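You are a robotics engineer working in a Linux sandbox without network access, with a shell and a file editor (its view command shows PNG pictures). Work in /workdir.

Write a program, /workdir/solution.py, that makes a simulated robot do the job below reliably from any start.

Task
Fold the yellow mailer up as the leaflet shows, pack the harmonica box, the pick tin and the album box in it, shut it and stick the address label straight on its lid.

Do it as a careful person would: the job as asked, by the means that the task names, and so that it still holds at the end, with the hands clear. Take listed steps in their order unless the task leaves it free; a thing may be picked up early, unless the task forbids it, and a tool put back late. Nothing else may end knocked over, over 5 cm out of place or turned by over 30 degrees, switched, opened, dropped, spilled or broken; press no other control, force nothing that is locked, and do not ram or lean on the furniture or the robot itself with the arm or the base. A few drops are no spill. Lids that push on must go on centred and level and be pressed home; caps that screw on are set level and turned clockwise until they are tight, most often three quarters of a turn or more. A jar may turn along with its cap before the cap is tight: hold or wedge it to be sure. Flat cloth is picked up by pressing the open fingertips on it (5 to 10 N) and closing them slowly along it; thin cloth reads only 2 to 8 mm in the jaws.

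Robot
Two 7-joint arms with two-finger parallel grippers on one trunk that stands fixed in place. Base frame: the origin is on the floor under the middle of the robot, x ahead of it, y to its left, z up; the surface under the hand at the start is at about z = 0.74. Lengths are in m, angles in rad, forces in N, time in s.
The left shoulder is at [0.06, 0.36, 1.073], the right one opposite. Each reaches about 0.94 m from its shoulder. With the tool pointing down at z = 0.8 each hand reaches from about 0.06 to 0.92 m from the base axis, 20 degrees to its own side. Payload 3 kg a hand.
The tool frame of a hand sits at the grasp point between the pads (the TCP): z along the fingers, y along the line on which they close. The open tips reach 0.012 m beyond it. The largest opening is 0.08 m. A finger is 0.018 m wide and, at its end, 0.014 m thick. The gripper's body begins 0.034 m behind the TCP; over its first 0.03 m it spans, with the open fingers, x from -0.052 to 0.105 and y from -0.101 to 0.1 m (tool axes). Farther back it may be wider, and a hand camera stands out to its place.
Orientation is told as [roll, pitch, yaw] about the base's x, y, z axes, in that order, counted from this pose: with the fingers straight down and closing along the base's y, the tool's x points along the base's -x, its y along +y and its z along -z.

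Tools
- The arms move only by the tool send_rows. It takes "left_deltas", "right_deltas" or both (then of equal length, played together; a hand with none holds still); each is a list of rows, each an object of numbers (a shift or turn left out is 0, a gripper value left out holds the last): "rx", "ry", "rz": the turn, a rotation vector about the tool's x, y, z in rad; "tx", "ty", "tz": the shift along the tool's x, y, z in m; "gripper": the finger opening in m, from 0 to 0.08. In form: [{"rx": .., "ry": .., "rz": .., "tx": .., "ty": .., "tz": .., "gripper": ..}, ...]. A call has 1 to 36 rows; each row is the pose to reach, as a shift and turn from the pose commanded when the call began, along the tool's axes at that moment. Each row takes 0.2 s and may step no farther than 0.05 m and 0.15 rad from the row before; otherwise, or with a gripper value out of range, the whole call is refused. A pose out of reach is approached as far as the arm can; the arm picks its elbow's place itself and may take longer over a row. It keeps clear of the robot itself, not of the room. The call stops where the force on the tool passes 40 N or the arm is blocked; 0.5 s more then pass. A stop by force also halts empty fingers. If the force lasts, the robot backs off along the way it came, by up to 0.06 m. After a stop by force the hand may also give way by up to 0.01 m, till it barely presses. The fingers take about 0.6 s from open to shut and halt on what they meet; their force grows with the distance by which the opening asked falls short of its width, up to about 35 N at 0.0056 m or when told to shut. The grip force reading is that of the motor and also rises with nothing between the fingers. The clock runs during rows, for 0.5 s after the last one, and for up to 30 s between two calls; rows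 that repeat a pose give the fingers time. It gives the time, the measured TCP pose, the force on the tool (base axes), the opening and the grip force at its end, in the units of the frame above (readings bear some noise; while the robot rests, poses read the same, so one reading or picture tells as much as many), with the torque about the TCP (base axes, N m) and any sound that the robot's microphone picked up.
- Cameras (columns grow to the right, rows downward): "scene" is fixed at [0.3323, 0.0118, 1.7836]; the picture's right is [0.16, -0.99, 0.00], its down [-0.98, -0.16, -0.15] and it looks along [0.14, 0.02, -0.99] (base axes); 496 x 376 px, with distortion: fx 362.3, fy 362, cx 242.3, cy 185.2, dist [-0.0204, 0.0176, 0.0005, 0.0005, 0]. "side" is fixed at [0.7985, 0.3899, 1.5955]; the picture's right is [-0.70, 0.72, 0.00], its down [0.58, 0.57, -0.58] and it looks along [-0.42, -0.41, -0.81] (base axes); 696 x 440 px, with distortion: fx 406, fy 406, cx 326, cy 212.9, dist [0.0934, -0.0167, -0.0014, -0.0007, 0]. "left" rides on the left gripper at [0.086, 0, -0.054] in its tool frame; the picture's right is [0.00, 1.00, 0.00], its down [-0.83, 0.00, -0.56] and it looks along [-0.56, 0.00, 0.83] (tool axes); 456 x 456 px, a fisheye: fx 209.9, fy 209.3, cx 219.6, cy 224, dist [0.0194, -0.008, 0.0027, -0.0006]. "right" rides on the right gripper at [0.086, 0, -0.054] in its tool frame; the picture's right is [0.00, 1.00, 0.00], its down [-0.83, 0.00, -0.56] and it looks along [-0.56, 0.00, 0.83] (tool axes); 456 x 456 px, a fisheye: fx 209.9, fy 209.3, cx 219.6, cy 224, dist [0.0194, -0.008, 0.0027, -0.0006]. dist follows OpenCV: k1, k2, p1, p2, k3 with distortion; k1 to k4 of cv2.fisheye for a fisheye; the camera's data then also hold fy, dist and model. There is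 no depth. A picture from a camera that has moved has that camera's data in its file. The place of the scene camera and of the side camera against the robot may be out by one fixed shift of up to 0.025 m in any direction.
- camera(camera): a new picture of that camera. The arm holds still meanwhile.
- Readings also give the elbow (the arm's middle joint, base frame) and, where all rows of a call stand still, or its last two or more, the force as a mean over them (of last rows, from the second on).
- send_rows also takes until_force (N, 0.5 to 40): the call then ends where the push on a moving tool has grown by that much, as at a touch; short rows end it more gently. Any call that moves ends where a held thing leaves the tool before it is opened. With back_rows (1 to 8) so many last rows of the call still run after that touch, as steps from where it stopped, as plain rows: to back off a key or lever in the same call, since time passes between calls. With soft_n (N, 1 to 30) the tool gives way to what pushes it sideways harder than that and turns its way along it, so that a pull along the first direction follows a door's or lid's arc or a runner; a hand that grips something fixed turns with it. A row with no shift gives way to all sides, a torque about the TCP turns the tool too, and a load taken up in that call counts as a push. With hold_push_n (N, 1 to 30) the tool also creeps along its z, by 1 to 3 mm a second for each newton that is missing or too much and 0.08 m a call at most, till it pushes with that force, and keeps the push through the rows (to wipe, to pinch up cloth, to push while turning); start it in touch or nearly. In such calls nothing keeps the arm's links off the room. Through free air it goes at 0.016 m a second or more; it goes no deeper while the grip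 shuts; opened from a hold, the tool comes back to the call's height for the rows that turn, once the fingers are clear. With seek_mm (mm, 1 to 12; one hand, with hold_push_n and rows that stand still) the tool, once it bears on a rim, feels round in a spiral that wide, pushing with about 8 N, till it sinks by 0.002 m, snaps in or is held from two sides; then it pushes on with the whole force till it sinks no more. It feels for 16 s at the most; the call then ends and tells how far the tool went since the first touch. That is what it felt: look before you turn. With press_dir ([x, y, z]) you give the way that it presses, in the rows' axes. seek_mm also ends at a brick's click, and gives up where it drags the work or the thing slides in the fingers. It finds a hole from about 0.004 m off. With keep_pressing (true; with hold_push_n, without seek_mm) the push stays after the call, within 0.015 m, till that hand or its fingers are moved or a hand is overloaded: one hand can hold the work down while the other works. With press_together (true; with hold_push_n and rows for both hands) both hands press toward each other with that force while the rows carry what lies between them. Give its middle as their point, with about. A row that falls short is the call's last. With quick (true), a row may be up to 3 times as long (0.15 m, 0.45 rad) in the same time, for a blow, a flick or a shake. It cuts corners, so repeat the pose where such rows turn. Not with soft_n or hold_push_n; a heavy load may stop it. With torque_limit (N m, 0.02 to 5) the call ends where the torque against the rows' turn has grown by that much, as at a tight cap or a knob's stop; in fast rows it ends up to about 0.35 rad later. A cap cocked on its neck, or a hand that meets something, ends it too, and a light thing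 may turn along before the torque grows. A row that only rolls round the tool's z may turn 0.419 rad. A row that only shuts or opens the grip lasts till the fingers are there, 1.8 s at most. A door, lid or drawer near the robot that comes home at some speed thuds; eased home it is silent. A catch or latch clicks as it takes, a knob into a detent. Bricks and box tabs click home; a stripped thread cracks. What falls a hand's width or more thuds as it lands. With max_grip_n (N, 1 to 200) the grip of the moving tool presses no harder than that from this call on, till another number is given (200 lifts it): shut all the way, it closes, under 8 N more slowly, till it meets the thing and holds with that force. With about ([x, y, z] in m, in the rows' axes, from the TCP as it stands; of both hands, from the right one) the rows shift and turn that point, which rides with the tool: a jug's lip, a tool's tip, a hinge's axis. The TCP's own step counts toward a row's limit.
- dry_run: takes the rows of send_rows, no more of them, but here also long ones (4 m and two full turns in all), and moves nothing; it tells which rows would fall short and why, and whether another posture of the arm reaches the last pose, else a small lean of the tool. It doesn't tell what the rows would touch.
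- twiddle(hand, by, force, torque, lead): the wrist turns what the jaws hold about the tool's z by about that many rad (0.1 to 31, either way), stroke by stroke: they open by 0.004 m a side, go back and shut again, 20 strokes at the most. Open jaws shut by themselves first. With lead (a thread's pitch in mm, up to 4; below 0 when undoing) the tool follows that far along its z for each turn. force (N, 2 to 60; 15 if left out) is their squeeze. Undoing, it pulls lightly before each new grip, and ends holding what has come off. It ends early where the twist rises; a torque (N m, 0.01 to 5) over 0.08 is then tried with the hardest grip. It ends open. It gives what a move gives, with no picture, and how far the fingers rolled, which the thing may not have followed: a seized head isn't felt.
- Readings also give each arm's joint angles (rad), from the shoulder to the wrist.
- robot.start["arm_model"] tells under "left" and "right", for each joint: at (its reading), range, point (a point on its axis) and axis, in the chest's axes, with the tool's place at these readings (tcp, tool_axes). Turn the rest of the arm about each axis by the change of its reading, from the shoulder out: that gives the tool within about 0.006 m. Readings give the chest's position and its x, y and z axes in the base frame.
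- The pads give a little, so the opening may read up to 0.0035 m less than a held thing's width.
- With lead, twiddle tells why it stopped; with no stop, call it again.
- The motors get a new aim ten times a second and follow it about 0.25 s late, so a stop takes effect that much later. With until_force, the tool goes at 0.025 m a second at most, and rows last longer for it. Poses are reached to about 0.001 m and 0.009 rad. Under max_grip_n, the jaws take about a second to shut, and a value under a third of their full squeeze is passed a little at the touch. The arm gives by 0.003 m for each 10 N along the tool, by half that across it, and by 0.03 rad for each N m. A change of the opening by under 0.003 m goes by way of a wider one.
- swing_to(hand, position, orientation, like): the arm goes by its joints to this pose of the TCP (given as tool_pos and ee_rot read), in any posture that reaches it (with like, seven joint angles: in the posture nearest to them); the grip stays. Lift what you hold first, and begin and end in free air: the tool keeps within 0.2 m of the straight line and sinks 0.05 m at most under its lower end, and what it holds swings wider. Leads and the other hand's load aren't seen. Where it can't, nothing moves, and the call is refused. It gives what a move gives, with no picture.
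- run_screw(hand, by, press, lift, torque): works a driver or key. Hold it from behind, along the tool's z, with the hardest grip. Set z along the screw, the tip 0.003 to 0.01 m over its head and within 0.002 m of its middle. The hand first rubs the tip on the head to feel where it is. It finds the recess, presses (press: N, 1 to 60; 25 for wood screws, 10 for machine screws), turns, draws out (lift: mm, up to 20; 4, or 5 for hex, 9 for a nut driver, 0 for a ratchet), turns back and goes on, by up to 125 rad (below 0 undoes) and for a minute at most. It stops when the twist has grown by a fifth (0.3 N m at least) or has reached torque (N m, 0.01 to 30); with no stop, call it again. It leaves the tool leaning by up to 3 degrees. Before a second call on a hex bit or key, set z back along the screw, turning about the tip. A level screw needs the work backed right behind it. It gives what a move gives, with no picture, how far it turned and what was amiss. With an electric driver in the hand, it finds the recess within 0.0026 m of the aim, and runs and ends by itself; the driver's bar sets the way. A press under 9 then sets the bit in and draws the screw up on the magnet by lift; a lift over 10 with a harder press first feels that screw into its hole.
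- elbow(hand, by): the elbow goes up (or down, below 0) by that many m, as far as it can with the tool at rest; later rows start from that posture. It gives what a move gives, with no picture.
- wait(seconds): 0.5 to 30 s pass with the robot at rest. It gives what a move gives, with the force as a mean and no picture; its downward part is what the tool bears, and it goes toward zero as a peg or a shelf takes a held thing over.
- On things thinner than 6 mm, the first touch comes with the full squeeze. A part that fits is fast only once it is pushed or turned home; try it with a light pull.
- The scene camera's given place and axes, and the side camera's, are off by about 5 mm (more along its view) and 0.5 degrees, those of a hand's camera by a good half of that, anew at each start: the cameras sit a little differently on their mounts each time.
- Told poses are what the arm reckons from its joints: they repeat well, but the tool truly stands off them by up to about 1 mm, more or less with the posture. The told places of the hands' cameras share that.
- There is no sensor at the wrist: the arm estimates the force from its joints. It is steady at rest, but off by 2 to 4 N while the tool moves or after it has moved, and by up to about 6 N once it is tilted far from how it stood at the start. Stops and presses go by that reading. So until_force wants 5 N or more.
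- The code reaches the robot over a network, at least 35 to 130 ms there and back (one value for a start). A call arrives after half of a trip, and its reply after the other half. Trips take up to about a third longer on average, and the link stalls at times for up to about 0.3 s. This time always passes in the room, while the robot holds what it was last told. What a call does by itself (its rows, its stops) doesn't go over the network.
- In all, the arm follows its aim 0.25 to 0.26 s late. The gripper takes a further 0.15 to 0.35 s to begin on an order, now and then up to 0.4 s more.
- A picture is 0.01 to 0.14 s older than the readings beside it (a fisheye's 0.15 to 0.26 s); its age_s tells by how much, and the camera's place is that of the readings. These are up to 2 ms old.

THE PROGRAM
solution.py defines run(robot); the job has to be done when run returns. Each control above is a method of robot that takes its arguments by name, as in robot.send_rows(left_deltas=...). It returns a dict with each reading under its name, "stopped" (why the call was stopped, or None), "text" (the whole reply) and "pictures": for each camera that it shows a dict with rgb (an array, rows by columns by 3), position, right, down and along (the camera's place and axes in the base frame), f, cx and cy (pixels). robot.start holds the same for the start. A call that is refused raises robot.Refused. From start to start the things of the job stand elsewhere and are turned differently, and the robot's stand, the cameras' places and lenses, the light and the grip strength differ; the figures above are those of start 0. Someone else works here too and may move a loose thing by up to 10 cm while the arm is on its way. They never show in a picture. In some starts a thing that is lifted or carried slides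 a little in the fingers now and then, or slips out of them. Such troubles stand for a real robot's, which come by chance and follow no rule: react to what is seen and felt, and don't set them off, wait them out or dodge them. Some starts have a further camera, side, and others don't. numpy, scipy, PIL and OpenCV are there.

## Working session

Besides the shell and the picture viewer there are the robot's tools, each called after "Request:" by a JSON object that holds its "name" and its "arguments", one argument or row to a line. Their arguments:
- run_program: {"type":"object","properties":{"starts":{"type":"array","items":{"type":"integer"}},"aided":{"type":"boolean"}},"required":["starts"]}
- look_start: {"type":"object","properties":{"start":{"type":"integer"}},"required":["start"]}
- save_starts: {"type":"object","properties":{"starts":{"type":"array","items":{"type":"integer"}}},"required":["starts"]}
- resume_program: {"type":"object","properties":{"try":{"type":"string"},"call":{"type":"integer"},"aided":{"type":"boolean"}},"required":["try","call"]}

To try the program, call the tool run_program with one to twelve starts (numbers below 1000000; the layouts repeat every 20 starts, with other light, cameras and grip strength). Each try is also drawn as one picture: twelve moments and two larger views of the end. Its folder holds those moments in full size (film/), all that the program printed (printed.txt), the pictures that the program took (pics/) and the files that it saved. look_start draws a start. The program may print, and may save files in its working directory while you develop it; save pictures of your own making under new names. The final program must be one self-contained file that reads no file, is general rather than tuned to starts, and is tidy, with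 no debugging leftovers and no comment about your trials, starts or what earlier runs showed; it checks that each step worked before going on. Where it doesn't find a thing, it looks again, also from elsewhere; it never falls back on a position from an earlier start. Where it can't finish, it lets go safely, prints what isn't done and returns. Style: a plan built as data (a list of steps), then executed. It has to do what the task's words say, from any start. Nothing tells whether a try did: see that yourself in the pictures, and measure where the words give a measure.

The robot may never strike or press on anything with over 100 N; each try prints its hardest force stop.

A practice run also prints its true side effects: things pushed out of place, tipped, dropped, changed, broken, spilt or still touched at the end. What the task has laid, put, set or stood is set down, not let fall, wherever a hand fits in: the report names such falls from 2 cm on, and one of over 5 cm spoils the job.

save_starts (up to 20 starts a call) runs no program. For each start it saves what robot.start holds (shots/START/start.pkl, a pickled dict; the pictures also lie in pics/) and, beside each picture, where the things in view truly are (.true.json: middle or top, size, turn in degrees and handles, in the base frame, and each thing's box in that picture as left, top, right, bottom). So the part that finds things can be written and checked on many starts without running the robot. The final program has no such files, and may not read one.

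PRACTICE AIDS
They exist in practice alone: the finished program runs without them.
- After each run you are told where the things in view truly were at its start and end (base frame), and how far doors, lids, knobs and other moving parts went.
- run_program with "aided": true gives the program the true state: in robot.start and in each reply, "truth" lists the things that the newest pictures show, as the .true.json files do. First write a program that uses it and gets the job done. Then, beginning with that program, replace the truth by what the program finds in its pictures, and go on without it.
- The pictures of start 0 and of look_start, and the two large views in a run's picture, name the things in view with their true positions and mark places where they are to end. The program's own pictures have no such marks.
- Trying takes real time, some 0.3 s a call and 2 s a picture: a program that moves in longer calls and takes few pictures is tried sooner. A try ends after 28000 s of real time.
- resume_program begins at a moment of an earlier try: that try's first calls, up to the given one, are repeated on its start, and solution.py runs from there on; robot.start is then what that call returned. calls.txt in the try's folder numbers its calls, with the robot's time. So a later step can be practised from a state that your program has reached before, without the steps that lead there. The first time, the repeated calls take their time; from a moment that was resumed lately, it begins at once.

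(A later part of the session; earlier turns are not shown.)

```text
truly, parts that move: yellow mailer tuck flap turns from 90 (shut) to 0 (open) degrees: 0 at the start, -1.8 to 111.8 on the way, 85.9 at the end; yellow mailer left lid wing turns from 90 (shut) to 0 (open) degrees: -0 at the start, -0 to 166.1 on the way, 96.9 at the end; yellow mailer lid turns from 90 (shut) to 0 (open) degrees: -0 at the start, -87.8 to 94.1 on the way, 93.5 at the end; yellow mailer right inner wall turns from 90 (shut) to 0 (open) degrees: -0 at the start, -0 to 112.3 on the way, 91 at the end; yellow mailer left back ear turns from 90 (shut) to 0 (open) degrees: -0 at the start, -6.9 to 144.3 on the way, 89.5 at the end; yellow mailer back wall turns from 90 (shut) to 0 (open) degrees: -0 at the start, -0 to 139.5 on the way, 88.9 at the end; yellow mailer right lid wing turns from 90 (shut) to 0 (open) degrees: -0 at the start, -0 to 166.6 on the way, 97.1 at the end; yellow mailer right wall top turns from 90 (shut) to 0 (open) degrees: -0 at the start, -0.7 to 90.2 on the way, 88.4 at the end
The mailer is folded, packed, shut and labelled.

start 607: the program ran to its end; ended at 1250 s after 512 calls; force stops 1, the hardest at 40 N; side effects: none; picture: runs/044_start607/film.png
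truly, at the start (base frame, m): yellow mailer middle [0.49, -0.028, 0.742], turned -89.0 degrees; harmonica box middle [0.5, -0.288, 0.752], turned -164.0 degrees; yellow mailer inside top [0.494, -0.028, 0.743], turned -89.0 degrees; pick tin middle [0.346, -0.234, 0.748], turned 135.0 degrees; album box middle [0.612, -0.252, 0.748], turned 78.0 degrees; address label middle [0.595, 0.294, 0.815], turned -113.0 degrees; label feeder middle [0.631, 0.279, 0.777], turned -113.0 degrees; yellow mailer left back ear middle [0.579, 0.083, 0.741], turned to 0.0 degrees (shut 90.0, open 0.0); yellow mailer left inner wall middle [0.487, 0.173, 0.742], turned to -0.0 degrees (shut 90.0, open 0.0); yellow mailer left wall top middle [0.488, 0.134, 0.742], turned to -0.0 degrees (shut 90.0, open 0.0); yellow mailer left lid wing middle [0.671, 0.078, 0.741], turned to 0.0 degrees (shut 90.0, open 0.0); yellow mailer left outer wall middle [0.488, 0.096, 0.742], turned to -0.0 degrees (shut 90.0, open 0.0); yellow mailer right inner wall middle [0.493, -0.229, 0.741], turned to -0.0 degrees (shut 90.0, open 0.0); leaflet middle [0.897, 0.099, 0.873], turned -80.0 degrees; yellow mailer back wall middle [0.582, -0.027, 0.741], turned to 0.0 degrees (shut 90.0, open 0.0); yellow mailer right wall top middle [0.492, -0.191, 0.742], turned to -0.0 degrees (shut 90.0, open 0.0)
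truly, at the end (base frame, m): yellow mailer middle [0.46, -0.063, 0.741], turned -180.0 degrees; harmonica box middle [0.459, -0.068, 0.769], turned -180.0 degrees; yellow mailer inside top [0.46, -0.067, 0.743], turned -180.0 degrees; pick tin middle [0.436, -0.065, 0.751], turned 90.0 degrees; album box middle [0.486, -0.065, 0.751], turned 90.0 degrees; address label middle [0.438, -0.061, 0.812], turned 180.0 degrees; yellow mailer right wall top middle [0.375, -0.063, 0.813], turned to 88.2 degrees (shut 90.0, open 0.0); yellow mailer lid middle [0.46, -0.065, 0.81], turned to 92.8 degrees (shut 90.0, open 0.0); yellow mailer front wall middle [0.46, -0.007, 0.777], turned to 90.3 degrees (shut 90.0, open 0.0); yellow mailer tuck flap middle [0.46, -0.01, 0.776], turned to 86.7 degrees (shut 90.0, open 0.0); yellow mailer right front ear middle [0.375, -0.032, 0.775], turned to 89.5 degrees (shut 90.0, open 0.0); yellow mailer right lid wing middle [0.386, -0.067, 0.784], turned to 97.3 degrees (shut 90.0, open 0.0); yellow mailer left wall top middle [0.545, -0.063, 0.813], turned to 86.5 degrees (shut 90.0, open 0.0); yellow mailer right inner wall middle [0.378, -0.063, 0.778], turned to 91.2 degrees (shut 90.0, open 0.0); yellow mailer right outer wall middle [0.371, -0.063, 0.777], turned to 89.6 degrees (shut 90.0, open 0.0); yellow mailer back wall middle [0.46, -0.12, 0.777], turned to 89.6 degrees (shut 90.0, open 0.0)
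truly, parts that move: yellow mailer left back ear turns from 90 (shut) to 0 (open) degrees: 0 at the start, -8.3 to 143.8 on the way, 89.5 at the end; yellow mailer left inner wall turns from 90 (shut) to 0 (open) degrees: -0 at the start, -0 to 122.4 on the way, 92.8 at the end; yellow mailer left wall top turns from 90 (shut) to 0 (open) degrees: -0 at the start, -0 to 88 on the way, 86.5 at the end; yellow mailer left lid wing turns from 90 (shut) to 0 (open) degrees: 0 at the start, 0 to 166.6 on the way, 97.1 at the end; yellow mailer left outer wall turns from 90 (shut) to 0 (open) degrees: -0 at the start, -0 to 90.4 on the way, 89.6 at the end; yellow mailer right inner wall turns from 90 (shut) to 0 (open) degrees: -0 at the start, -0 to 107.3 on the way, 91.2 at the end; yellow mailer back wall turns from 90 (shut) to 0 (open) degrees: 0 at the start, 0 to 140.2 on the way, 89.6 at the end; yellow mailer right wall top turns from 90 (shut) to 0 (open) degrees: -0 at the start, -0.7 to 90.2 on the way, 88.2 at the end
raise the front wall: stopped in row 6 (right hand): the force on the tool passed its limit at 40 N (the readings are from after the stop); the commanded pose is now the measured one
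The mailer is folded, packed, shut and labelled.

start 611: the program ran to its end; ended at 1201 s after 498 calls; force stops 0; side effects: none; picture: runs/044_start611/film.png
truly, at the start (base frame, m): yellow mailer middle [0.405, -0.075, 0.742], turned -74.0 degrees; harmonica box middle [0.44, -0.34, 0.752], turned -53.0 degrees; yellow mailer inside top [0.409, -0.074, 0.743], turned -74.0 degrees; pick tin middle [0.581, -0.326, 0.748], turned -7.0 degrees; album box middle [0.683, -0.221, 0.748], turned -171.0 degrees; address label middle [0.661, 0.32, 0.815], turned -103.0 degrees; yellow mailer left lid wing middle [0.551, 0.075, 0.742], turned to 0.0 degrees (shut 90.0, open 0.0); yellow mailer left back ear middle [0.461, 0.056, 0.742], turned to 0.0 degrees (shut 90.0, open 0.0); label feeder middle [0.699, 0.311, 0.777], turned -103.0 degrees; yellow mailer lid middle [0.58, -0.024, 0.742], turned to 0.0 degrees (shut 90.0, open 0.0); yellow mailer tuck flap middle [0.663, 0.0, 0.741], turned to 0.0 degrees (shut 90.0, open 0.0); yellow mailer back wall middle [0.493, -0.049, 0.742], turned to -0.0 degrees (shut 90.0, open 0.0); yellow mailer right inner wall middle [0.461, -0.268, 0.741], turned to -0.0 degrees (shut 90.0, open 0.0); yellow mailer left wall top middle [0.359, 0.082, 0.742], turned to -0.0 degrees (shut 90.0, open 0.0); yellow mailer left inner wall middle [0.349, 0.118, 0.742], turned to -0.0 degrees (shut 90.0, open 0.0); yellow mailer left outer wall middle [0.37, 0.044, 0.742], turned to -0.0 degrees (shut 90.0, open 0.0)
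truly, at the end (base frame, m): yellow mailer middle [0.472, -0.036, 0.741], turned -180.0 degrees; harmonica box middle [0.472, -0.04, 0.769], turned 180.0 degrees; yellow mailer inside top [0.472, -0.04, 0.743], turned -180.0 degrees; pick tin middle [0.447, -0.038, 0.751], turned -90.0 degrees; album box middle [0.497, -0.037, 0.751], turned 90.0 degrees; address label middle [0.451, -0.033, 0.812], turned 179.0 degrees; yellow mailer right wall top middle [0.387, -0.037, 0.813], turned to 89.7 degrees (shut 90.0, open 0.0); yellow mailer lid middle [0.472, -0.039, 0.81], turned to 93.4 degrees (shut 90.0, open 0.0); yellow mailer front wall middle [0.472, 0.02, 0.777], turned to 90.2 degrees (shut 90.0, open 0.0); yellow mailer tuck flap middle [0.472, 0.016, 0.776], turned to 86.1 degrees (shut 90.0, open 0.0); yellow mailer right front ear middle [0.387, -0.005, 0.776], turned to 89.5 degrees (shut 90.0, open 0.0); yellow mailer right lid wing middle [0.398, -0.041, 0.784], turned to 96.8 degrees (shut 90.0, open 0.0); yellow mailer left wall top middle [0.558, -0.036, 0.813], turned to 87.4 degrees (shut 90.0, open 0.0); yellow mailer right inner wall middle [0.391, -0.037, 0.778], turned to 89.7 degrees (shut 90.0, open 0.0); yellow mailer right outer wall middle [0.384, -0.037, 0.777], turned to 89.6 degrees (shut 90.0, open 0.0); yellow mailer back wall middle [0.473, -0.093, 0.777], turned to 89.0 degrees (shut 90.0, open 0.0)
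truly, parts that move: yellow mailer left lid wing turns from 90 (shut) to 0 (open) degrees: 0 at the start, 0 to 165.7 on the way, 96.3 at the end; yellow mailer left back ear turns from 90 (shut) to 0 (open) degrees: 0 at the start, -8.3 to 144.1 on the way, 89.5 at the end; yellow mailer lid turns from 90 (shut) to 0 (open) degrees: 0 at the start, -87.7 to 93.9 on the way, 93.4 at the end; yellow mailer tuck flap turns from 90 (shut) to 0 (open) degrees: 0 at the start, -0.8 to 113.2 on the way, 86.1 at the end; yellow mailer back wall turns from 90 (shut) to 0 (open) degrees: -0 at the start, -0 to 140.2 on the way, 89 at the end; yellow mailer right inner wall turns from 90 (shut) to 0 (open) degrees: -0 at the start, -0 to 103.5 on the way, 89.7 at the end; yellow mailer left wall top turns from 90 (shut) to 0 (open) degrees: -0 at the start, -0 to 89 on the way, 87.4 at the end; yellow mailer left inner wall turns from 90 (shut) to 0 (open) degrees: -0 at the start, -0 to 122 on the way, 91.9 at the end
The mailer is folded, packed, shut and labelled.

start 612: the program ran to its end; ended at 1248 s after 520 calls; force stops 4, the hardest at 40 N; side effects: none; picture: runs/044_start612/film.png
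truly, at the start (base frame, m): yellow mailer middle [0.378, 0.045, 0.741], turned -81.0 degrees; harmonica box middle [0.28, -0.198, 0.75], turned 88.0 degrees; yellow mailer inside top [0.382, 0.046, 0.743], turned -81.0 degrees; pick tin middle [0.373, -0.245, 0.748], turned -75.0 degrees; album box middle [0.607, -0.139, 0.748], turned 108.0 degrees; address label middle [0.604, 0.348, 0.815], turned -102.0 degrees; yellow mailer left lid wing middle [0.542, 0.176, 0.741], turned to 0.0 degrees (shut 90.0, open 0.0); yellow mailer left back ear middle [0.45, 0.168, 0.741], turned to 0.0 degrees (shut 90.0, open 0.0); yellow mailer lid middle [0.558, 0.074, 0.741], turned to -0.0 degrees (shut 90.0, open 0.0); yellow mailer back wall middle [0.469, 0.06, 0.741], turned to -0.0 degrees (shut 90.0, open 0.0); yellow mailer tuck flap middle [0.644, 0.087, 0.741], turned to -0.0 degrees (shut 90.0, open 0.0); label feeder middle [0.642, 0.34, 0.777], turned -102.0 degrees; yellow mailer right inner wall middle [0.409, -0.153, 0.741], turned to 0.0 degrees (shut 90.0, open 0.0); yellow mailer right lid wing middle [0.574, -0.029, 0.741], turned to 0.0 degrees (shut 90.0, open 0.0); yellow mailer left outer wall middle [0.359, 0.168, 0.741], turned to -0.0 degrees (shut 90.0, open 0.0); yellow mailer left wall top middle [0.353, 0.206, 0.741], turned to 0.0 degrees (shut 90.0, open 0.0)
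truly, at the end (base frame, m): yellow mailer middle [0.472, -0.034, 0.741], turned -179.0 degrees; harmonica box middle [0.472, -0.039, 0.769], turned 1.0 degrees; yellow mailer inside top [0.472, -0.038, 0.743], turned -179.0 degrees; pick tin middle [0.447, -0.034, 0.751], turned 91.0 degrees; album box middle [0.498, -0.035, 0.751], turned 91.0 degrees; address label middle [0.45, -0.034, 0.812], turned -179.0 degrees; yellow mailer right wall top middle [0.387, -0.036, 0.813], turned to 89.6 degrees (shut 90.0, open 0.0); yellow mailer lid middle [0.472, -0.036, 0.81], turned to 92.6 degrees (shut 90.0, open 0.0); yellow mailer front wall middle [0.471, 0.022, 0.777], turned to 90.4 degrees (shut 90.0, open 0.0); yellow mailer tuck flap middle [0.471, 0.019, 0.776], turned to 87.0 degrees (shut 90.0, open 0.0); yellow mailer right front ear middle [0.387, -0.005, 0.775], turned to 89.5 degrees (shut 90.0, open 0.0); yellow mailer left wall top middle [0.557, -0.033, 0.813], turned to 87.0 degrees (shut 90.0, open 0.0); yellow mailer right lid wing middle [0.398, -0.039, 0.784], turned to 96.2 degrees (shut 90.0, open 0.0); yellow mailer right inner wall middle [0.391, -0.036, 0.778], turned to 89.9 degrees (shut 90.0, open 0.0); yellow mailer right outer wall middle [0.384, -0.036, 0.777], turned to 89.6 degrees (shut 90.0, open 0.0); yellow mailer back wall middle [0.473, -0.091, 0.777], turned to 89.9 degrees (shut 90.0, open 0.0)
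truly, parts that move: yellow mailer left lid wing turns from 90 (shut) to 0 (open) degrees: 0 at the start, 0 to 166.1 on the way, 96.4 at the end; yellow mailer left back ear turns from 90 (shut) to 0 (open) degrees: 0 at the start, -9.4 to 146.4 on the way, 89.5 at the end; yellow mailer lid turns from 90 (shut) to 0 (open) degrees: -0 at the start, -88.4 to 93 on the way, 92.6 at the end; yellow mailer back wall turns from 90 (shut) to 0 (open) degrees: -0 at the start, -0 to 140.7 on the way, 89.9 at the end; yellow mailer tuck flap turns from 90 (shut) to 0 (open) degrees: -0 at the start, -1.2 to 113.3 on the way, 87 at the end; yellow mailer right inner wall turns from 90 (shut) to 0 (open) degrees: 0 at the start, 0 to 106.9 on the way, 89.9 at the end; yellow mailer right lid wing turns from 90 (shut) to 0 (open) degrees: 0 at the start, 0 to 164.8 on the way, 96.2 at the end; yellow mailer left outer wall turns from 90 (shut) to 0 (open) degrees: -0 at the start, -0 to 90.4 on the way, 89.6 at the end
bring the mailer to where its walls can be worked on: stopped in row 19 (left hand): the force on the tool passed its limit at 40 N (the readings are from after the stop); the commanded pose is now the measured one
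bring the mailer to where its walls can be worked on: stopped in row 18 (left hand): the force on the tool passed its limit at 40 N (the readings are from after the stop); the commanded pose is now the measured one
raise the front wall: stopped in row 8 (right hand): the force on the tool passed its limit at 40 N (the readings are from after the stop); the commanded pose is now the measured one
The mailer is folded, packed, shut and labelled.

start 613: the program ran to its end; ended at 1226 s after 508 calls; force stops 0; side effects: none; picture: runs/044_start613/film.png
truly, at the start (base frame, m): yellow mailer middle [0.495, -0.075, 0.742], turned 21.0 degrees; harmonica box middle [0.377, -0.292, 0.75], turned 28.0 degrees; yellow mailer inside top [0.494, -0.071, 0.743], turned 21.0 degrees; pick tin middle [0.587, -0.252, 0.748], turned 121.0 degrees; album box middle [0.699, -0.215, 0.748], turned 92.0 degrees; address label middle [0.659, 0.28, 0.815], turned -91.0 degrees; yellow mailer left front ear middle [0.425, -0.199, 0.742], turned to -0.0 degrees (shut 90.0, open 0.0); yellow mailer front wall middle [0.528, -0.161, 0.742], turned to -0.0 degrees (shut 90.0, open 0.0); label feeder middle [0.698, 0.28, 0.777], turned -91.0 degrees; yellow mailer right back ear middle [0.566, 0.049, 0.742], turned to -0.0 degrees (shut 90.0, open 0.0); yellow mailer right lid wing middle [0.526, 0.132, 0.742], turned to -0.0 degrees (shut 90.0, open 0.0); yellow mailer right inner wall middle [0.683, -0.003, 0.742], turned to -0.0 degrees (shut 90.0, open 0.0); leaflet middle [0.896, 0.048, 0.873], turned -94.0 degrees; yellow mailer right wall top middle [0.647, -0.016, 0.742], turned to -0.0 degrees (shut 90.0, open 0.0); yellow mailer left outer wall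 middle [0.38, -0.119, 0.742], turned to 0.0 degrees (shut 90.0, open 0.0); yellow mailer right outer wall middle [0.611, -0.03, 0.742], turned to 0.0 degrees (shut 90.0, open 0.0)
truly, at the end (base frame, m): yellow mailer middle [0.461, -0.043, 0.741], turned -179.0 degrees; harmonica box middle [0.459, -0.049, 0.769], turned 0.0 degrees; yellow mailer inside top [0.461, -0.047, 0.743], turned -179.0 degrees; pick tin middle [0.435, -0.047, 0.751], turned -90.0 degrees; album box middle [0.485, -0.046, 0.751], turned -89.0 degrees; address label middle [0.44, -0.043, 0.812], turned -178.0 degrees; yellow mailer right wall top middle [0.376, -0.044, 0.813], turned to 89.9 degrees (shut 90.0, open 0.0); yellow mailer lid middle [0.461, -0.046, 0.81], turned to 93.1 degrees (shut 90.0, open 0.0); yellow mailer front wall middle [0.46, 0.013, 0.777], turned to 90.3 degrees (shut 90.0, open 0.0); yellow mailer tuck flap middle [0.46, 0.01, 0.776], turned to 86.4 degrees (shut 90.0, open 0.0); yellow mailer right front ear middle [0.375, -0.013, 0.775], turned to 89.5 degrees (shut 90.0, open 0.0); yellow mailer left wall top middle [0.546, -0.042, 0.813], turned to 87.2 degrees (shut 90.0, open 0.0); yellow mailer right lid wing middle [0.388, -0.048, 0.784], turned to 98.0 degrees (shut 90.0, open 0.0); yellow mailer right inner wall middle [0.38, -0.044, 0.778], turned to 89.5 degrees (shut 90.0, open 0.0); yellow mailer right outer wall middle [0.372, -0.045, 0.777], turned to 89.6 degrees (shut 90.0, open 0.0); yellow mailer back wall middle [0.462, -0.1, 0.777], turned to 89.3 degrees (shut 90.0, open 0.0)
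truly, parts that move: yellow mailer left front ear turns from 90 (shut) to 0 (open) degrees: -0 at the start, -46.6 to 161.3 on the way, 89.5 at the end; yellow mailer front wall turns from 90 (shut) to 0 (open) degrees: -0 at the start, -0 to 153.3 on the way, 90.3 at the end; yellow mailer right back ear turns from 90 (shut) to 0 (open) degrees: -0 at the start, -7.3 to 142.4 on the way, 89.5 at the end; yellow mailer right lid wing turns from 90 (shut) to 0 (open) degrees: -0 at the start, -0 to 167.9 on the way, 98 at the end; yellow mailer right inner wall turns from 90 (shut) to 0 (open) degrees: -0 at the start, -0 to 104 on the way, 89.5 at the end; yellow mailer right wall top turns from 90 (shut) to 0 (open) degrees: -0 at the start, -0.6 to 90.3 on the way, 89.9 at the end; yellow mailer left outer wall turns from 90 (shut) to 0 (open) degrees: 0 at the start, 0 to 90.5 on the way, 89.6 at the end; yellow mailer right outer wall turns from 90 (shut) to 0 (open) degrees: 0 at the start, -0.9 to 90.4 on the way, 89.6 at the end
The mailer is folded, packed, shut and labelled.

start 615: the program ran to its end; ended at 1211 s after 505 calls; force stops 1, the hardest at 40 N; side effects: none; picture: runs/044_start615/film.png
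truly, at the start (base frame, m): yellow mailer middle [0.398, -0.008, 0.741], turned -107.0 degrees; harmonica box middle [0.515, -0.247, 0.75], turned 14.0 degrees; yellow mailer inside top [0.401, -0.009, 0.743], turned -107.0 degrees; pick tin middle [0.359, -0.203, 0.751], turned 179.0 degrees; album box middle [0.643, -0.247, 0.748], turned -13.0 degrees; address label middle [0.693, 0.288, 0.815], turned -81.0 degrees; yellow mailer left back ear middle [0.517, 0.07, 0.741], turned to 0.0 degrees (shut 90.0, open 0.0); yellow mailer left wall top middle [0.446, 0.148, 0.741], turned to 0.0 degrees (shut 90.0, open 0.0); yellow mailer left outer wall middle [0.434, 0.111, 0.741], turned to -0.0 degrees (shut 90.0, open 0.0); yellow mailer left inner wall middle [0.457, 0.184, 0.741], turned to 0.0 degrees (shut 90.0, open 0.0); yellow mailer left lid wing middle [0.602, 0.037, 0.741], turned to 0.0 degrees (shut 90.0, open 0.0); yellow mailer back wall middle [0.486, -0.035, 0.741], turned to -0.0 degrees (shut 90.0, open 0.0); yellow mailer left front ear middle [0.344, 0.124, 0.741], turned to -0.0 degrees (shut 90.0, open 0.0); yellow mailer lid middle [0.572, -0.062, 0.741], turned to -0.0 degrees (shut 90.0, open 0.0); yellow mailer right lid wing middle [0.541, -0.161, 0.741], turned to 0.0 degrees (shut 90.0, open 0.0); yellow mailer right back ear middle [0.451, -0.14, 0.741], turned to 0.0 degrees (shut 90.0, open 0.0)
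truly, at the end (base frame, m): yellow mailer middle [0.471, -0.034, 0.741], turned -179.0 degrees; harmonica box middle [0.47, -0.038, 0.769], turned 1.0 degrees; yellow mailer inside top [0.471, -0.038, 0.743], turned -179.0 degrees; pick tin middle [0.446, -0.035, 0.751], turned -89.0 degrees; album box middle [0.496, -0.033, 0.751], turned 91.0 degrees; address label middle [0.448, -0.032, 0.812], turned -179.0 degrees; yellow mailer right wall top middle [0.386, -0.035, 0.813], turned to 89.6 degrees (shut 90.0, open 0.0); yellow mailer lid middle [0.471, -0.036, 0.81], turned to 93.0 degrees (shut 90.0, open 0.0); yellow mailer front wall middle [0.47, 0.023, 0.777], turned to 90.2 degrees (shut 90.0, open 0.0); yellow mailer tuck flap middle [0.47, 0.019, 0.776], turned to 86.5 degrees (shut 90.0, open 0.0); yellow mailer right front ear middle [0.386, -0.004, 0.776], turned to 89.5 degrees (shut 90.0, open 0.0); yellow mailer left wall top middle [0.556, -0.033, 0.813], turned to 87.4 degrees (shut 90.0, open 0.0); yellow mailer right lid wing middle [0.397, -0.038, 0.784], turned to 96.9 degrees (shut 90.0, open 0.0); yellow mailer right inner wall middle [0.39, -0.035, 0.778], turned to 89.8 degrees (shut 90.0, open 0.0); yellow mailer right outer wall middle [0.383, -0.035, 0.777], turned to 89.6 degrees (shut 90.0, open 0.0); yellow mailer back wall middle [0.472, -0.091, 0.777], turned to 89.4 degrees (shut 90.0, open 0.0)
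truly, parts that move: yellow mailer left back ear turns from 90 (shut) to 0 (open) degrees: 0 at the start, -7.4 to 145.1 on the way, 89.5 at the end; yellow mailer left wall top turns from 90 (shut) to 0 (open) degrees: 0 at the start, 0 to 88.9 on the way, 87.4 at the end; yellow mailer left outer wall turns from 90 (shut) to 0 (open) degrees: -0 at the start, -0 to 90.4 on the way, 89.6 at the end; yellow mailer left inner wall turns from 90 (shut) to 0 (open) degrees: 0 at the start, 0 to 120.3 on the way, 92 at the end; yellow mailer left lid wing turns from 90 (shut) to 0 (open) degrees: 0 at the start, 0 to 166.5 on the way, 97 at the end; yellow mailer back wall turns from 90 (shut) to 0 (open) degrees: -0 at the start, -0 to 139.8 on the way, 89.4 at the end; yellow mailer left front ear turns from 90 (shut) to 0 (open) degrees: -0 at the start, -53.9 to 158.7 on the way, 89.5 at the end; yellow mailer lid turns from 90 (shut) to 0 (open) degrees: -0 at the start, -87.4 to 93.3 on the way, 93 at the end
bring the mailer to where its walls can be worked on: stopped in row 18 (left hand): the force on the tool passed its limit at 40 N (the readings are from after the stop); the commanded pose is now the measured one
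The mailer is folded, packed, shut and labelled.

start 616: the program ran to its end; ended at 690 s after 269 calls; force stops 2, the hardest at 40 N; side effects: none; picture: runs/044_start616/film.png
truly, at the start (base frame, m): yellow mailer middle [0.414, 0.011, 0.741], turned -85.0 degrees; harmonica box middle [0.434, -0.235, 0.752], turned 177.0 degrees; yellow mailer inside top [0.418, 0.012, 0.743], turned -85.0 degrees; pick tin middle [0.651, -0.257, 0.748], turned -10.0 degrees; album box middle [0.572, -0.18, 0.748], turned -75.0 degrees; address label middle [0.672, 0.337, 0.815], turned -64.0 degrees; label feeder middle [0.707, 0.354, 0.777], turned -64.0 degrees; yellow mailer left lid wing middle [0.587, 0.129, 0.741], turned to 0.0 degrees (shut 90.0, open 0.0); yellow mailer left back ear middle [0.495, 0.128, 0.741], turned to 0.0 degrees (shut 90.0, open 0.0); yellow mailer left inner wall middle [0.398, 0.212, 0.741], turned to 0.0 degrees (shut 90.0, open 0.0); yellow mailer left wall top middle [0.401, 0.174, 0.741], turned to 0.0 degrees (shut 90.0, open 0.0); yellow mailer left outer wall middle [0.404, 0.135, 0.741], turned to -0.0 degrees (shut 90.0, open 0.0); yellow mailer lid middle [0.596, 0.026, 0.741], turned to -0.0 degrees (shut 90.0, open 0.0); yellow mailer right inner wall middle [0.431, -0.189, 0.741], turned to -0.0 degrees (shut 90.0, open 0.0); yellow mailer back wall middle [0.506, 0.019, 0.741], turned to -0.0 degrees (shut 90.0, open 0.0); yellow mailer tuck flap middle [0.682, 0.033, 0.741], turned to -0.0 degrees (shut 90.0, open 0.0)
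truly, at the end (base frame, m): yellow mailer middle [0.47, -0.003, 0.742], turned 176.0 degrees; harmonica box middle [0.482, 0.27, 0.75], turned -30.0 degrees; yellow mailer inside top [0.47, -0.007, 0.743], turned 176.0 degrees; pick tin middle [0.333, 0.339, 0.748], turned 90.0 degrees; album box middle [0.372, 0.284, 0.748], turned 0.0 degrees; address label middle [0.672, 0.337, 0.815], turned -64.0 degrees; yellow mailer tuck flap middle [0.459, -0.173, 0.921], turned to -0.0 degrees (shut 90.0, open 0.0); yellow mailer lid middle [0.462, -0.126, 0.848], turned to -0.9 degrees (shut 90.0, open 0.0); yellow mailer right lid wing middle [0.359, -0.119, 0.848], turned to 0.1 degrees (shut 90.0, open 0.0); yellow mailer left lid wing middle [0.565, -0.134, 0.847], turned to -1.3 degrees (shut 90.0, open 0.0); yellow mailer right front ear middle [0.366, 0.089, 0.76], turned to 0.9 degrees (shut 90.0, open 0.0); yellow mailer front wall middle [0.476, 0.083, 0.761], turned to 32.7 degrees (shut 90.0, open 0.0); yellow mailer back wall middle [0.465, -0.078, 0.772], turned to 58.2 degrees (shut 90.0, open 0.0); yellow mailer right back ear middle [0.355, -0.07, 0.77], turned to -0.4 degrees (shut 90.0, open 0.0); yellow mailer left front ear middle [0.586, 0.075, 0.76], turned to -0.3 degrees (shut 90.0, open 0.0); yellow mailer left back ear middle [0.575, -0.085, 0.77], turned to -0.3 degrees (shut 90.0, open 0.0)
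truly, parts that move: yellow mailer left lid wing turns from 90 (shut) to 0 (open) degrees: 0 at the start, -3.4 to 0.1 on the way, -1.3 at the end; yellow mailer left back ear turns from 90 (shut) to 0 (open) degrees: 0 at the start, -10.1 to 0.1 on the way, -0.3 at the end; yellow mailer left inner wall turns from 90 (shut) to 0 (open) degrees: 0 at the start, 0 to 0.6 on the way, 0.6 at the end; yellow mailer left wall top turns from 90 (shut) to 0 (open) degrees: 0 at the start, 0 to 0.8 on the way, 0.5 at the end; yellow mailer left outer wall turns from 90 (shut) to 0 (open) degrees: -0 at the start, -3.5 to 0.8 on the way, -0 at the end; yellow mailer lid turns from 90 (shut) to 0 (open) degrees: -0 at the start, -1.3 to 0.5 on the way, -0.9 at the end; yellow mailer right inner wall turns from 90 (shut) to 0 (open) degrees: -0 at the start, -0.3 to 1 on the way, 0.3 at the end; yellow mailer back wall turns from 90 (shut) to 0 (open) degrees: -0 at the start, -0 to 141.1 on the way, 58.2 at the end
crease the back wall: stopped in row 11 (left hand): the force on the tool passed its limit at 40 N (the readings are from after the stop); the commanded pose is now the measured one
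square the front wall: stopped in row 12 (right hand): the force on the tool passed its limit at 40 N (the readings are from after the stop); the commanded pose is now the measured one
Could not square the front wall: 8 tries to square the front wall failed
Not done: square the front wall; fold in the left ears; fold in the right ears; roll the left side wall; roll the right side wall; fold in the left wing; fold in the right wing; crease the lid and its flap; pack the pick tin; pack the album box; pack the harmonica box; raise the lid; shut the lid; lay the label on the lid; press the label down

start 618: the program ran to its end; ended at 1290 s after 542 calls; force stops 1, the hardest at 40 N; side effects: none; picture: runs/044_start618/film.png
truly, at the start (base frame, m): yellow mailer middle [0.526, 0.064, 0.742], turned 17.0 degrees; harmonica box middle [0.321, -0.216, 0.75], turned 88.0 degrees; yellow mailer inside top [0.525, 0.068, 0.743], turned 17.0 degrees; pick tin middle [0.579, -0.152, 0.748], turned -101.0 degrees; album box middle [0.706, -0.223, 0.748], turned 113.0 degrees; address label middle [0.577, 0.395, 0.815], turned -90.0 degrees; yellow mailer right lid wing middle [0.573, 0.268, 0.742], turned to -0.0 degrees (shut 90.0, open 0.0); label feeder middle [0.616, 0.395, 0.777], turned -90.0 degrees; yellow mailer right back ear middle [0.606, 0.182, 0.742], turned to -0.0 degrees (shut 90.0, open 0.0); yellow mailer lid middle [0.474, 0.239, 0.742], turned to -0.0 degrees (shut 90.0, open 0.0); yellow mailer back wall middle [0.5, 0.152, 0.742], turned to -0.0 degrees (shut 90.0, open 0.0); yellow mailer tuck flap middle [0.449, 0.322, 0.741], turned to 0.0 degrees (shut 90.0, open 0.0); yellow mailer right outer wall middle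 [0.645, 0.099, 0.742], turned to 0.0 degrees (shut 90.0, open 0.0); yellow mailer right wall top middle [0.682, 0.111, 0.742], turned to -0.0 degrees (shut 90.0, open 0.0); yellow mailer right inner wall middle [0.719, 0.121, 0.742], turned to -0.0 degrees (shut 90.0, open 0.0); yellow mailer left lid wing middle [0.375, 0.209, 0.742], turned to -0.0 degrees (shut 90.0, open 0.0)
truly, at the end (base frame, m): yellow mailer middle [0.473, -0.035, 0.741], turned -179.0 degrees; harmonica box middle [0.473, -0.038, 0.769], turned 1.0 degrees; yellow mailer inside top [0.473, -0.039, 0.743], turned -179.0 degrees; pick tin middle [0.448, -0.036, 0.751], turned -90.0 degrees; address label middle [0.452, -0.032, 0.812], turned -179.0 degrees; yellow mailer right wall top middle [0.388, -0.036, 0.813], turned to 89.6 degrees (shut 90.0, open 0.0); yellow mailer lid middle [0.473, -0.036, 0.81], turned to 92.2 degrees (shut 90.0, open 0.0); yellow mailer front wall middle [0.472, 0.021, 0.777], turned to 90.2 degrees (shut 90.0, open 0.0); yellow mailer tuck flap middle [0.472, 0.018, 0.776], turned to 87.3 degrees (shut 90.0, open 0.0); yellow mailer right front ear middle [0.388, -0.005, 0.776], turned to 89.5 degrees (shut 90.0, open 0.0); yellow mailer right lid wing middle [0.399, -0.039, 0.784], turned to 95.8 degrees (shut 90.0, open 0.0); yellow mailer left wall top middle [0.558, -0.034, 0.813], turned to 86.8 degrees (shut 90.0, open 0.0); yellow mailer right inner wall middle [0.392, -0.036, 0.778], turned to 89.8 degrees (shut 90.0, open 0.0); yellow mailer right outer wall middle [0.384, -0.036, 0.777], turned to 89.6 degrees (shut 90.0, open 0.0); yellow mailer back wall middle [0.474, -0.091, 0.777], turned to 90.2 degrees (shut 90.0, open 0.0); yellow mailer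 left front ear middle [0.558, -0.003, 0.776], turned to 89.5 degrees (shut 90.0, open 0.0)
truly, parts that move: yellow mailer right lid wing turns from 90 (shut) to 0 (open) degrees: -0 at the start, -0 to 164.3 on the way, 95.8 at the end; yellow mailer right back ear turns from 90 (shut) to 0 (open) degrees: -0 at the start, -7.9 to 143.9 on the way, 89.5 at the end; yellow mailer lid turns from 90 (shut) to 0 (open) degrees: -0 at the start, -88.8 to 93 on the way, 92.2 at the end; yellow mailer back wall turns from 90 (shut) to 0 (open) degrees: -0 at the start, -0 to 140 on the way, 90.2 at the end; yellow mailer tuck flap turns from 90 (shut) to 0 (open) degrees: 0 at the start, -0.9 to 112.2 on the way, 87.3 at the end; yellow mailer right outer wall turns from 90 (shut) to 0 (open) degrees: 0 at the start, -0.7 to 90.4 on the way, 89.6 at the end; yellow mailer right wall top turns from 90 (shut) to 0 (open) degrees: -0 at the start, -0.6 to 90.2 on the way, 89.6 at the end; yellow mailer right inner wall turns from 90 (shut) to 0 (open) degrees: -0 at the start, -0 to 104.6 on the way, 89.8 at the end
roll the left side wall: stopped in row 4 (left hand): the force on the tool passed its limit at 40 N (the readings are from after the stop); the commanded pose is now the measured one
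The mailer is folded, packed, shut and labelled.

start 604: the program ran to its end; ended at 1263 s after 531 calls; force stops 0; side effects: none; picture: runs/044_start604/film.png
truly, at the start (base frame, m): yellow mailer middle [0.411, -0.015, 0.742], turned -78.0 degrees; harmonica box middle [0.45, -0.306, 0.75], turned -100.0 degrees; yellow mailer inside top [0.415, -0.015, 0.743], turned -78.0 degrees; pick tin middle [0.27, -0.259, 0.748], turned -56.0 degrees; album box middle [0.363, -0.315, 0.748], turned 69.0 degrees; address label middle [0.587, 0.274, 0.815], turned -105.0 degrees; label feeder middle [0.624, 0.264, 0.777], turned -105.0 degrees; yellow mailer right inner wall middle [0.454, -0.212, 0.742], turned to 0.0 degrees (shut 90.0, open 0.0); yellow mailer right wall top middle [0.446, -0.175, 0.742], turned to 0.0 degrees (shut 90.0, open 0.0); yellow mailer left lid wing middle [0.568, 0.124, 0.742], turned to -0.0 degrees (shut 90.0, open 0.0); yellow mailer tuck flap middle [0.674, 0.041, 0.741], turned to 0.0 degrees (shut 90.0, open 0.0); yellow mailer right outer wall middle [0.438, -0.137, 0.742], turned to -0.0 degrees (shut 90.0, open 0.0); yellow mailer right front ear middle [0.346, -0.142, 0.742], turned to -0.0 degrees (shut 90.0, open 0.0); yellow mailer lid middle [0.59, 0.023, 0.742], turned to -0.0 degrees (shut 90.0, open 0.0); leaflet middle [0.872, -0.02, 0.873], turned -97.0 degrees; yellow mailer left back ear middle [0.477, 0.111, 0.742], turned to -0.0 degrees (shut 90.0, open 0.0)
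truly, at the end (base frame, m): yellow mailer middle [0.459, -0.084, 0.741], turned -180.0 degrees; harmonica box middle [0.459, -0.087, 0.769], turned 180.0 degrees; yellow mailer inside top [0.459, -0.088, 0.743], turned -180.0 degrees; pick tin middle [0.434, -0.084, 0.751], turned 90.0 degrees; album box middle [0.484, -0.086, 0.751], turned -90.0 degrees; address label middle [0.435, -0.084, 0.812], turned -179.0 degrees; yellow mailer right wall top middle [0.374, -0.084, 0.813], turned to 89.1 degrees (shut 90.0, open 0.0); yellow mailer lid middle [0.459, -0.086, 0.81], turned to 92.7 degrees (shut 90.0, open 0.0); yellow mailer front wall middle [0.459, -0.028, 0.777], turned to 90.5 degrees (shut 90.0, open 0.0); yellow mailer tuck flap middle [0.459, -0.031, 0.776], turned to 86.9 degrees (shut 90.0, open 0.0); yellow mailer right front ear middle [0.374, -0.053, 0.775], turned to 89.5 degrees (shut 90.0, open 0.0); yellow mailer right lid wing middle [0.385, -0.088, 0.784], turned to 96.7 degrees (shut 90.0, open 0.0); yellow mailer left wall top middle [0.544, -0.084, 0.813], turned to 87.3 degrees (shut 90.0, open 0.0); yellow mailer right inner wall middle [0.377, -0.084, 0.778], turned to 90.3 degrees (shut 90.0, open 0.0); yellow mailer right outer wall middle [0.37, -0.084, 0.777], turned to 89.6 degrees (shut 90.0, open 0.0); yellow mailer back wall middle [0.459, -0.141, 0.777], turned to 89.8 degrees (shut 90.0, open 0.0)
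truly, parts that move: yellow mailer right inner wall turns from 90 (shut) to 0 (open) degrees: 0 at the start, 0 to 109.7 on the way, 90.3 at the end; yellow mailer right wall top turns from 90 (shut) to 0 (open) degrees: 0 at the start, -0.7 to 90.3 on the way, 89.1 at the end; yellow mailer left lid wing turns from 90 (shut) to 0 (open) degrees: -0 at the start, -0 to 164.6 on the way, 95.6 at the end; yellow mailer tuck flap turns from 90 (shut) to 0 (open) degrees: 0 at the start, -1.1 to 111.4 on the way, 86.9 at the end; yellow mailer right outer wall turns from 90 (shut) to 0 (open) degrees: -0 at the start, -1.2 to 90.4 on the way, 89.6 at the end; yellow mailer right front ear turns from 90 (shut) to 0 (open) degrees: -0 at the start, -48.5 to 159.7 on the way, 89.5 at the end; yellow mailer lid turns from 90 (shut) to 0 (open) degrees: -0 at the start, -88.3 to 93.5 on the way, 92.7 at the end; yellow mailer left back ear turns from 90 (shut) to 0 (open) degrees: -0 at the start, -9.3 to 144.2 on the way, 89.5 at the end
The mailer is folded, packed, shut and labelled.

start 610: the program ran to its end; ended at 1169 s after 499 calls; force stops 0; side effects: none; picture: runs/044_start610/film.png
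truly, at the start (base frame, m): yellow mailer middle [0.495, -0.134, 0.742], turned 50.0 degrees; harmonica box middle [0.56, -0.349, 0.75], turned 170.0 degrees; yellow mailer inside top [0.492, -0.131, 0.743], turned 50.0 degrees; pick tin middle [0.741, -0.255, 0.748], turned 37.0 degrees; album box middle [0.708, -0.463, 0.748], turned -13.0 degrees; address label middle [0.674, 0.129, 0.815], turned -82.0 degrees; yellow mailer right lid wing middle [0.422, 0.062, 0.742], turned to -0.0 degrees (shut 90.0, open 0.0); yellow mailer right back ear middle [0.496, 0.009, 0.742], turned to -0.0 degrees (shut 90.0, open 0.0); yellow mailer right wall top middle [0.6, -0.009, 0.742], turned to -0.0 degrees (shut 90.0, open 0.0); yellow mailer right outer wall middle [0.575, -0.038, 0.742], turned to -0.0 degrees (shut 90.0, open 0.0); yellow mailer lid middle [0.355, -0.017, 0.742], turned to -0.0 degrees (shut 90.0, open 0.0); yellow mailer right inner wall middle [0.624, 0.021, 0.742], turned to -0.0 degrees (shut 90.0, open 0.0); yellow mailer back wall middle [0.425, -0.075, 0.742], turned to -0.0 degrees (shut 90.0, open 0.0); yellow mailer left front ear middle [0.495, -0.276, 0.742], turned to 0.0 degrees (shut 90.0, open 0.0); yellow mailer left inner wall middle [0.367, -0.288, 0.742], turned to -0.0 degrees (shut 90.0, open 0.0); yellow mailer tuck flap middle [0.289, 0.039, 0.741], turned to 0.0 degrees (shut 90.0, open 0.0)
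truly, at the end (base frame, m): yellow mailer middle [0.449, -0.059, 0.741], turned -179.0 degrees; harmonica box middle [0.446, -0.063, 0.769], turned -179.0 degrees; yellow mailer inside top [0.449, -0.063, 0.743], turned -179.0 degrees; pick tin middle [0.424, -0.058, 0.751], turned -89.0 degrees; album box middle [0.474, -0.058, 0.751], turned -89.0 degrees; address label middle [0.427, -0.056, 0.812], turned -179.0 degrees; yellow mailer right wall top middle [0.364, -0.06, 0.813], turned to 89.7 degrees (shut 90.0, open 0.0); yellow mailer lid middle [0.449, -0.061, 0.81], turned to 92.9 degrees (shut 90.0, open 0.0); yellow mailer front wall middle [0.449, -0.002, 0.777], turned to 90.6 degrees (shut 90.0, open 0.0); yellow mailer tuck flap middle [0.449, -0.006, 0.776], turned to 86.7 degrees (shut 90.0, open 0.0); yellow mailer right front ear middle [0.364, -0.029, 0.775], turned to 89.5 degrees (shut 90.0, open 0.0); yellow mailer left wall top middle [0.534, -0.057, 0.813], turned to 87.3 degrees (shut 90.0, open 0.0); yellow mailer right lid wing middle [0.375, -0.063, 0.784], turned to 96.4 degrees (shut 90.0, open 0.0); yellow mailer right inner wall middle [0.368, -0.06, 0.778], turned to 89.7 degrees (shut 90.0, open 0.0); yellow mailer right outer wall middle [0.361, -0.06, 0.777], turned to 89.6 degrees (shut 90.0, open 0.0); yellow mailer back wall middle [0.45, -0.115, 0.777], turned to 89.6 degrees (shut 90.0, open 0.0)
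truly, parts that move: yellow mailer right lid wing turns from 90 (shut) to 0 (open) degrees: -0 at the start, -0 to 165.5 on the way, 96.4 at the end; yellow mailer right back ear turns from 90 (shut) to 0 (open) degrees: -0 at the start, -7.2 to 142.9 on the way, 89.5 at the end; yellow mailer right wall top turns from 90 (shut) to 0 (open) degrees: -0 at the start, -0.6 to 90.9 on the way, 89.7 at the end; yellow mailer right outer wall turns from 90 (shut) to 0 (open) degrees: -0 at the start, -0.4 to 90.4 on the way, 89.6 at the end; yellow mailer lid turns from 90 (shut) to 0 (open) degrees: -0 at the start, -88.7 to 93.3 on the way, 92.9 at the end; yellow mailer right inner wall turns from 90 (shut) to 0 (open) degrees: -0 at the start, -0 to 103.3 on the way, 89.7 at the end; yellow mailer back wall turns from 90 (shut) to 0 (open) degrees: -0 at the start, -0 to 139.7 on the way, 89.6 at the end; yellow mailer left front ear turns from 90 (shut) to 0 (open) degrees: 0 at the start, -43.3 to 158.7 on the way, 89.5 at the end
The mailer is folded, packed, shut and labelled.
```

```bash
cd /workdir; cat runs/044_start616/calls.txt | sed -n 95,190p | awk '{printf "%s:%s:%s  ", $1,$2,substr($4,1,4)}'; echo; ls runs/044_start616/pics | grep png | tr '\n' ' '; cat mont.py
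```

```text
95:190.5:send  96:195.3:send  97:200.9:wait  98:204.4:send  99:207.1:send  100:209.9:swin  101:213.1:swin  102:214.7:send  103:214.8:came  104:214.9:came  105:221.1:send  106:223.1:send  107:225.2:send  108:227.2:send  109:232.2:send  110:236.7:wait  111:239.1:send  112:243.5:send  113:246.1:send  114:248.1:send  115:249.9:send  116:252.4:send  117:254.6:send  118:255.6:swin  119:257.5:swin  120:259.3:send  121:259.3:came  122:259.4:came  123:268.0:send  124:269.2:send  125:271.1:send  126:273.3:send  127:279.5:send  128:282.3:send  129:288.8:wait  130:295.0:send  131:297.6:send  132:299.2:swin  133:301.2:swin  134:303.7:send  135:303.7:came  136:303.9:came  137:313.7:send  138:314.9:send  139:316.9:send  140:318.4:send  141:321.3:send  142:323.3:send  143:325.3:send  144:327.6:send  145:329.1:swin  146:332.5:swin  147:334.0:send  148:334.1:came  149:334.2:came  150:341.3:send  151:345.7:send  152:347.5:send  153:354.7:send  154:356.2:send  155:358.6:send  156:360.8:swin  157:362.0:swin  158:363.0:send  159:363.1:came  160:363.2:came  161:368.8:send  162:369.9:send  163:371.9:send  164:373.3:send  165:376.9:send  166:382.0:send  167:388.7:wait  168:394.7:send  169:397.3:send  170:399.1:swin  171:402.0:swin  172:403.8:send  173:403.9:came  174:404.0:came  175:410.3:send  176:414.7:send  177:416.5:send  178:423.7:send  179:425.2:send  180:427.6:send  181:429.7:swin  182:431.5:swin  183:433.2:send  184:433.5:came  185:433.6:came  186:438.9:send  187:440.1:send  188:442.0:send  189:443.5:send  190:447.1:send  
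000_left.png 000_right.png 000_scene.png 000_side.png 006_left.png 007_right.png 012_left.png 014_left.png 021_right.png 023_right.png 035_left.png 036_right.png 043_right.png 060_right.png 077_right.png 095_left.png 096_right.png 110_left.png 111_right.png 130_left.png 131_right.png 151_left.png 152_right.png 168_left.png 169_right.png 183_left.png 184_right.png 195_left.png 196_right.png 211_left.png 212_right.png 223_left.png 224_right.png 239_left.png 240_right.png 254_left.png 255_right.png 270_left.png 271_right.png 285_left.png 286_right.png 300_left.png 301_right.png 316_left.png 317_right.png import sys,cv2,numpy as np,glob,os
def mont(files,out,cols=4,h=456,rot=False):
    ims=[]
    for f in files:
        im=cv2.imread(f)
        if rot and ('left' in f or 'right' in f): im=im[::-1,::-1].copy()
        im=cv2.resize(im,(int(im.shape[1]*h/im.shape[0]),h),interpolation=cv2.INTER_CUBIC)
        cv2.putText(im,os.path.basename(f)[:-4],(3,14),0,0.5,(0,255,255),1); ims.append(im)
    w=max(i.shape[1] for i in ims)
    ims=[np.pad(i,((0,0),(0,w-i.shape[1]),(0,0))) for i in ims]
    while len(ims)%cols: ims.append(ims[0]*0)
    cv2.imwrite(out,np.vstack([np.hstack(ims[i:i+cols]) for i in range(0,len(ims),cols)]))
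if __name__=='__main__':
    mont(sys.argv[3:],'/workdir/v/m.png',int(sys.argv[1]),int(sys.argv[2]),True)
```

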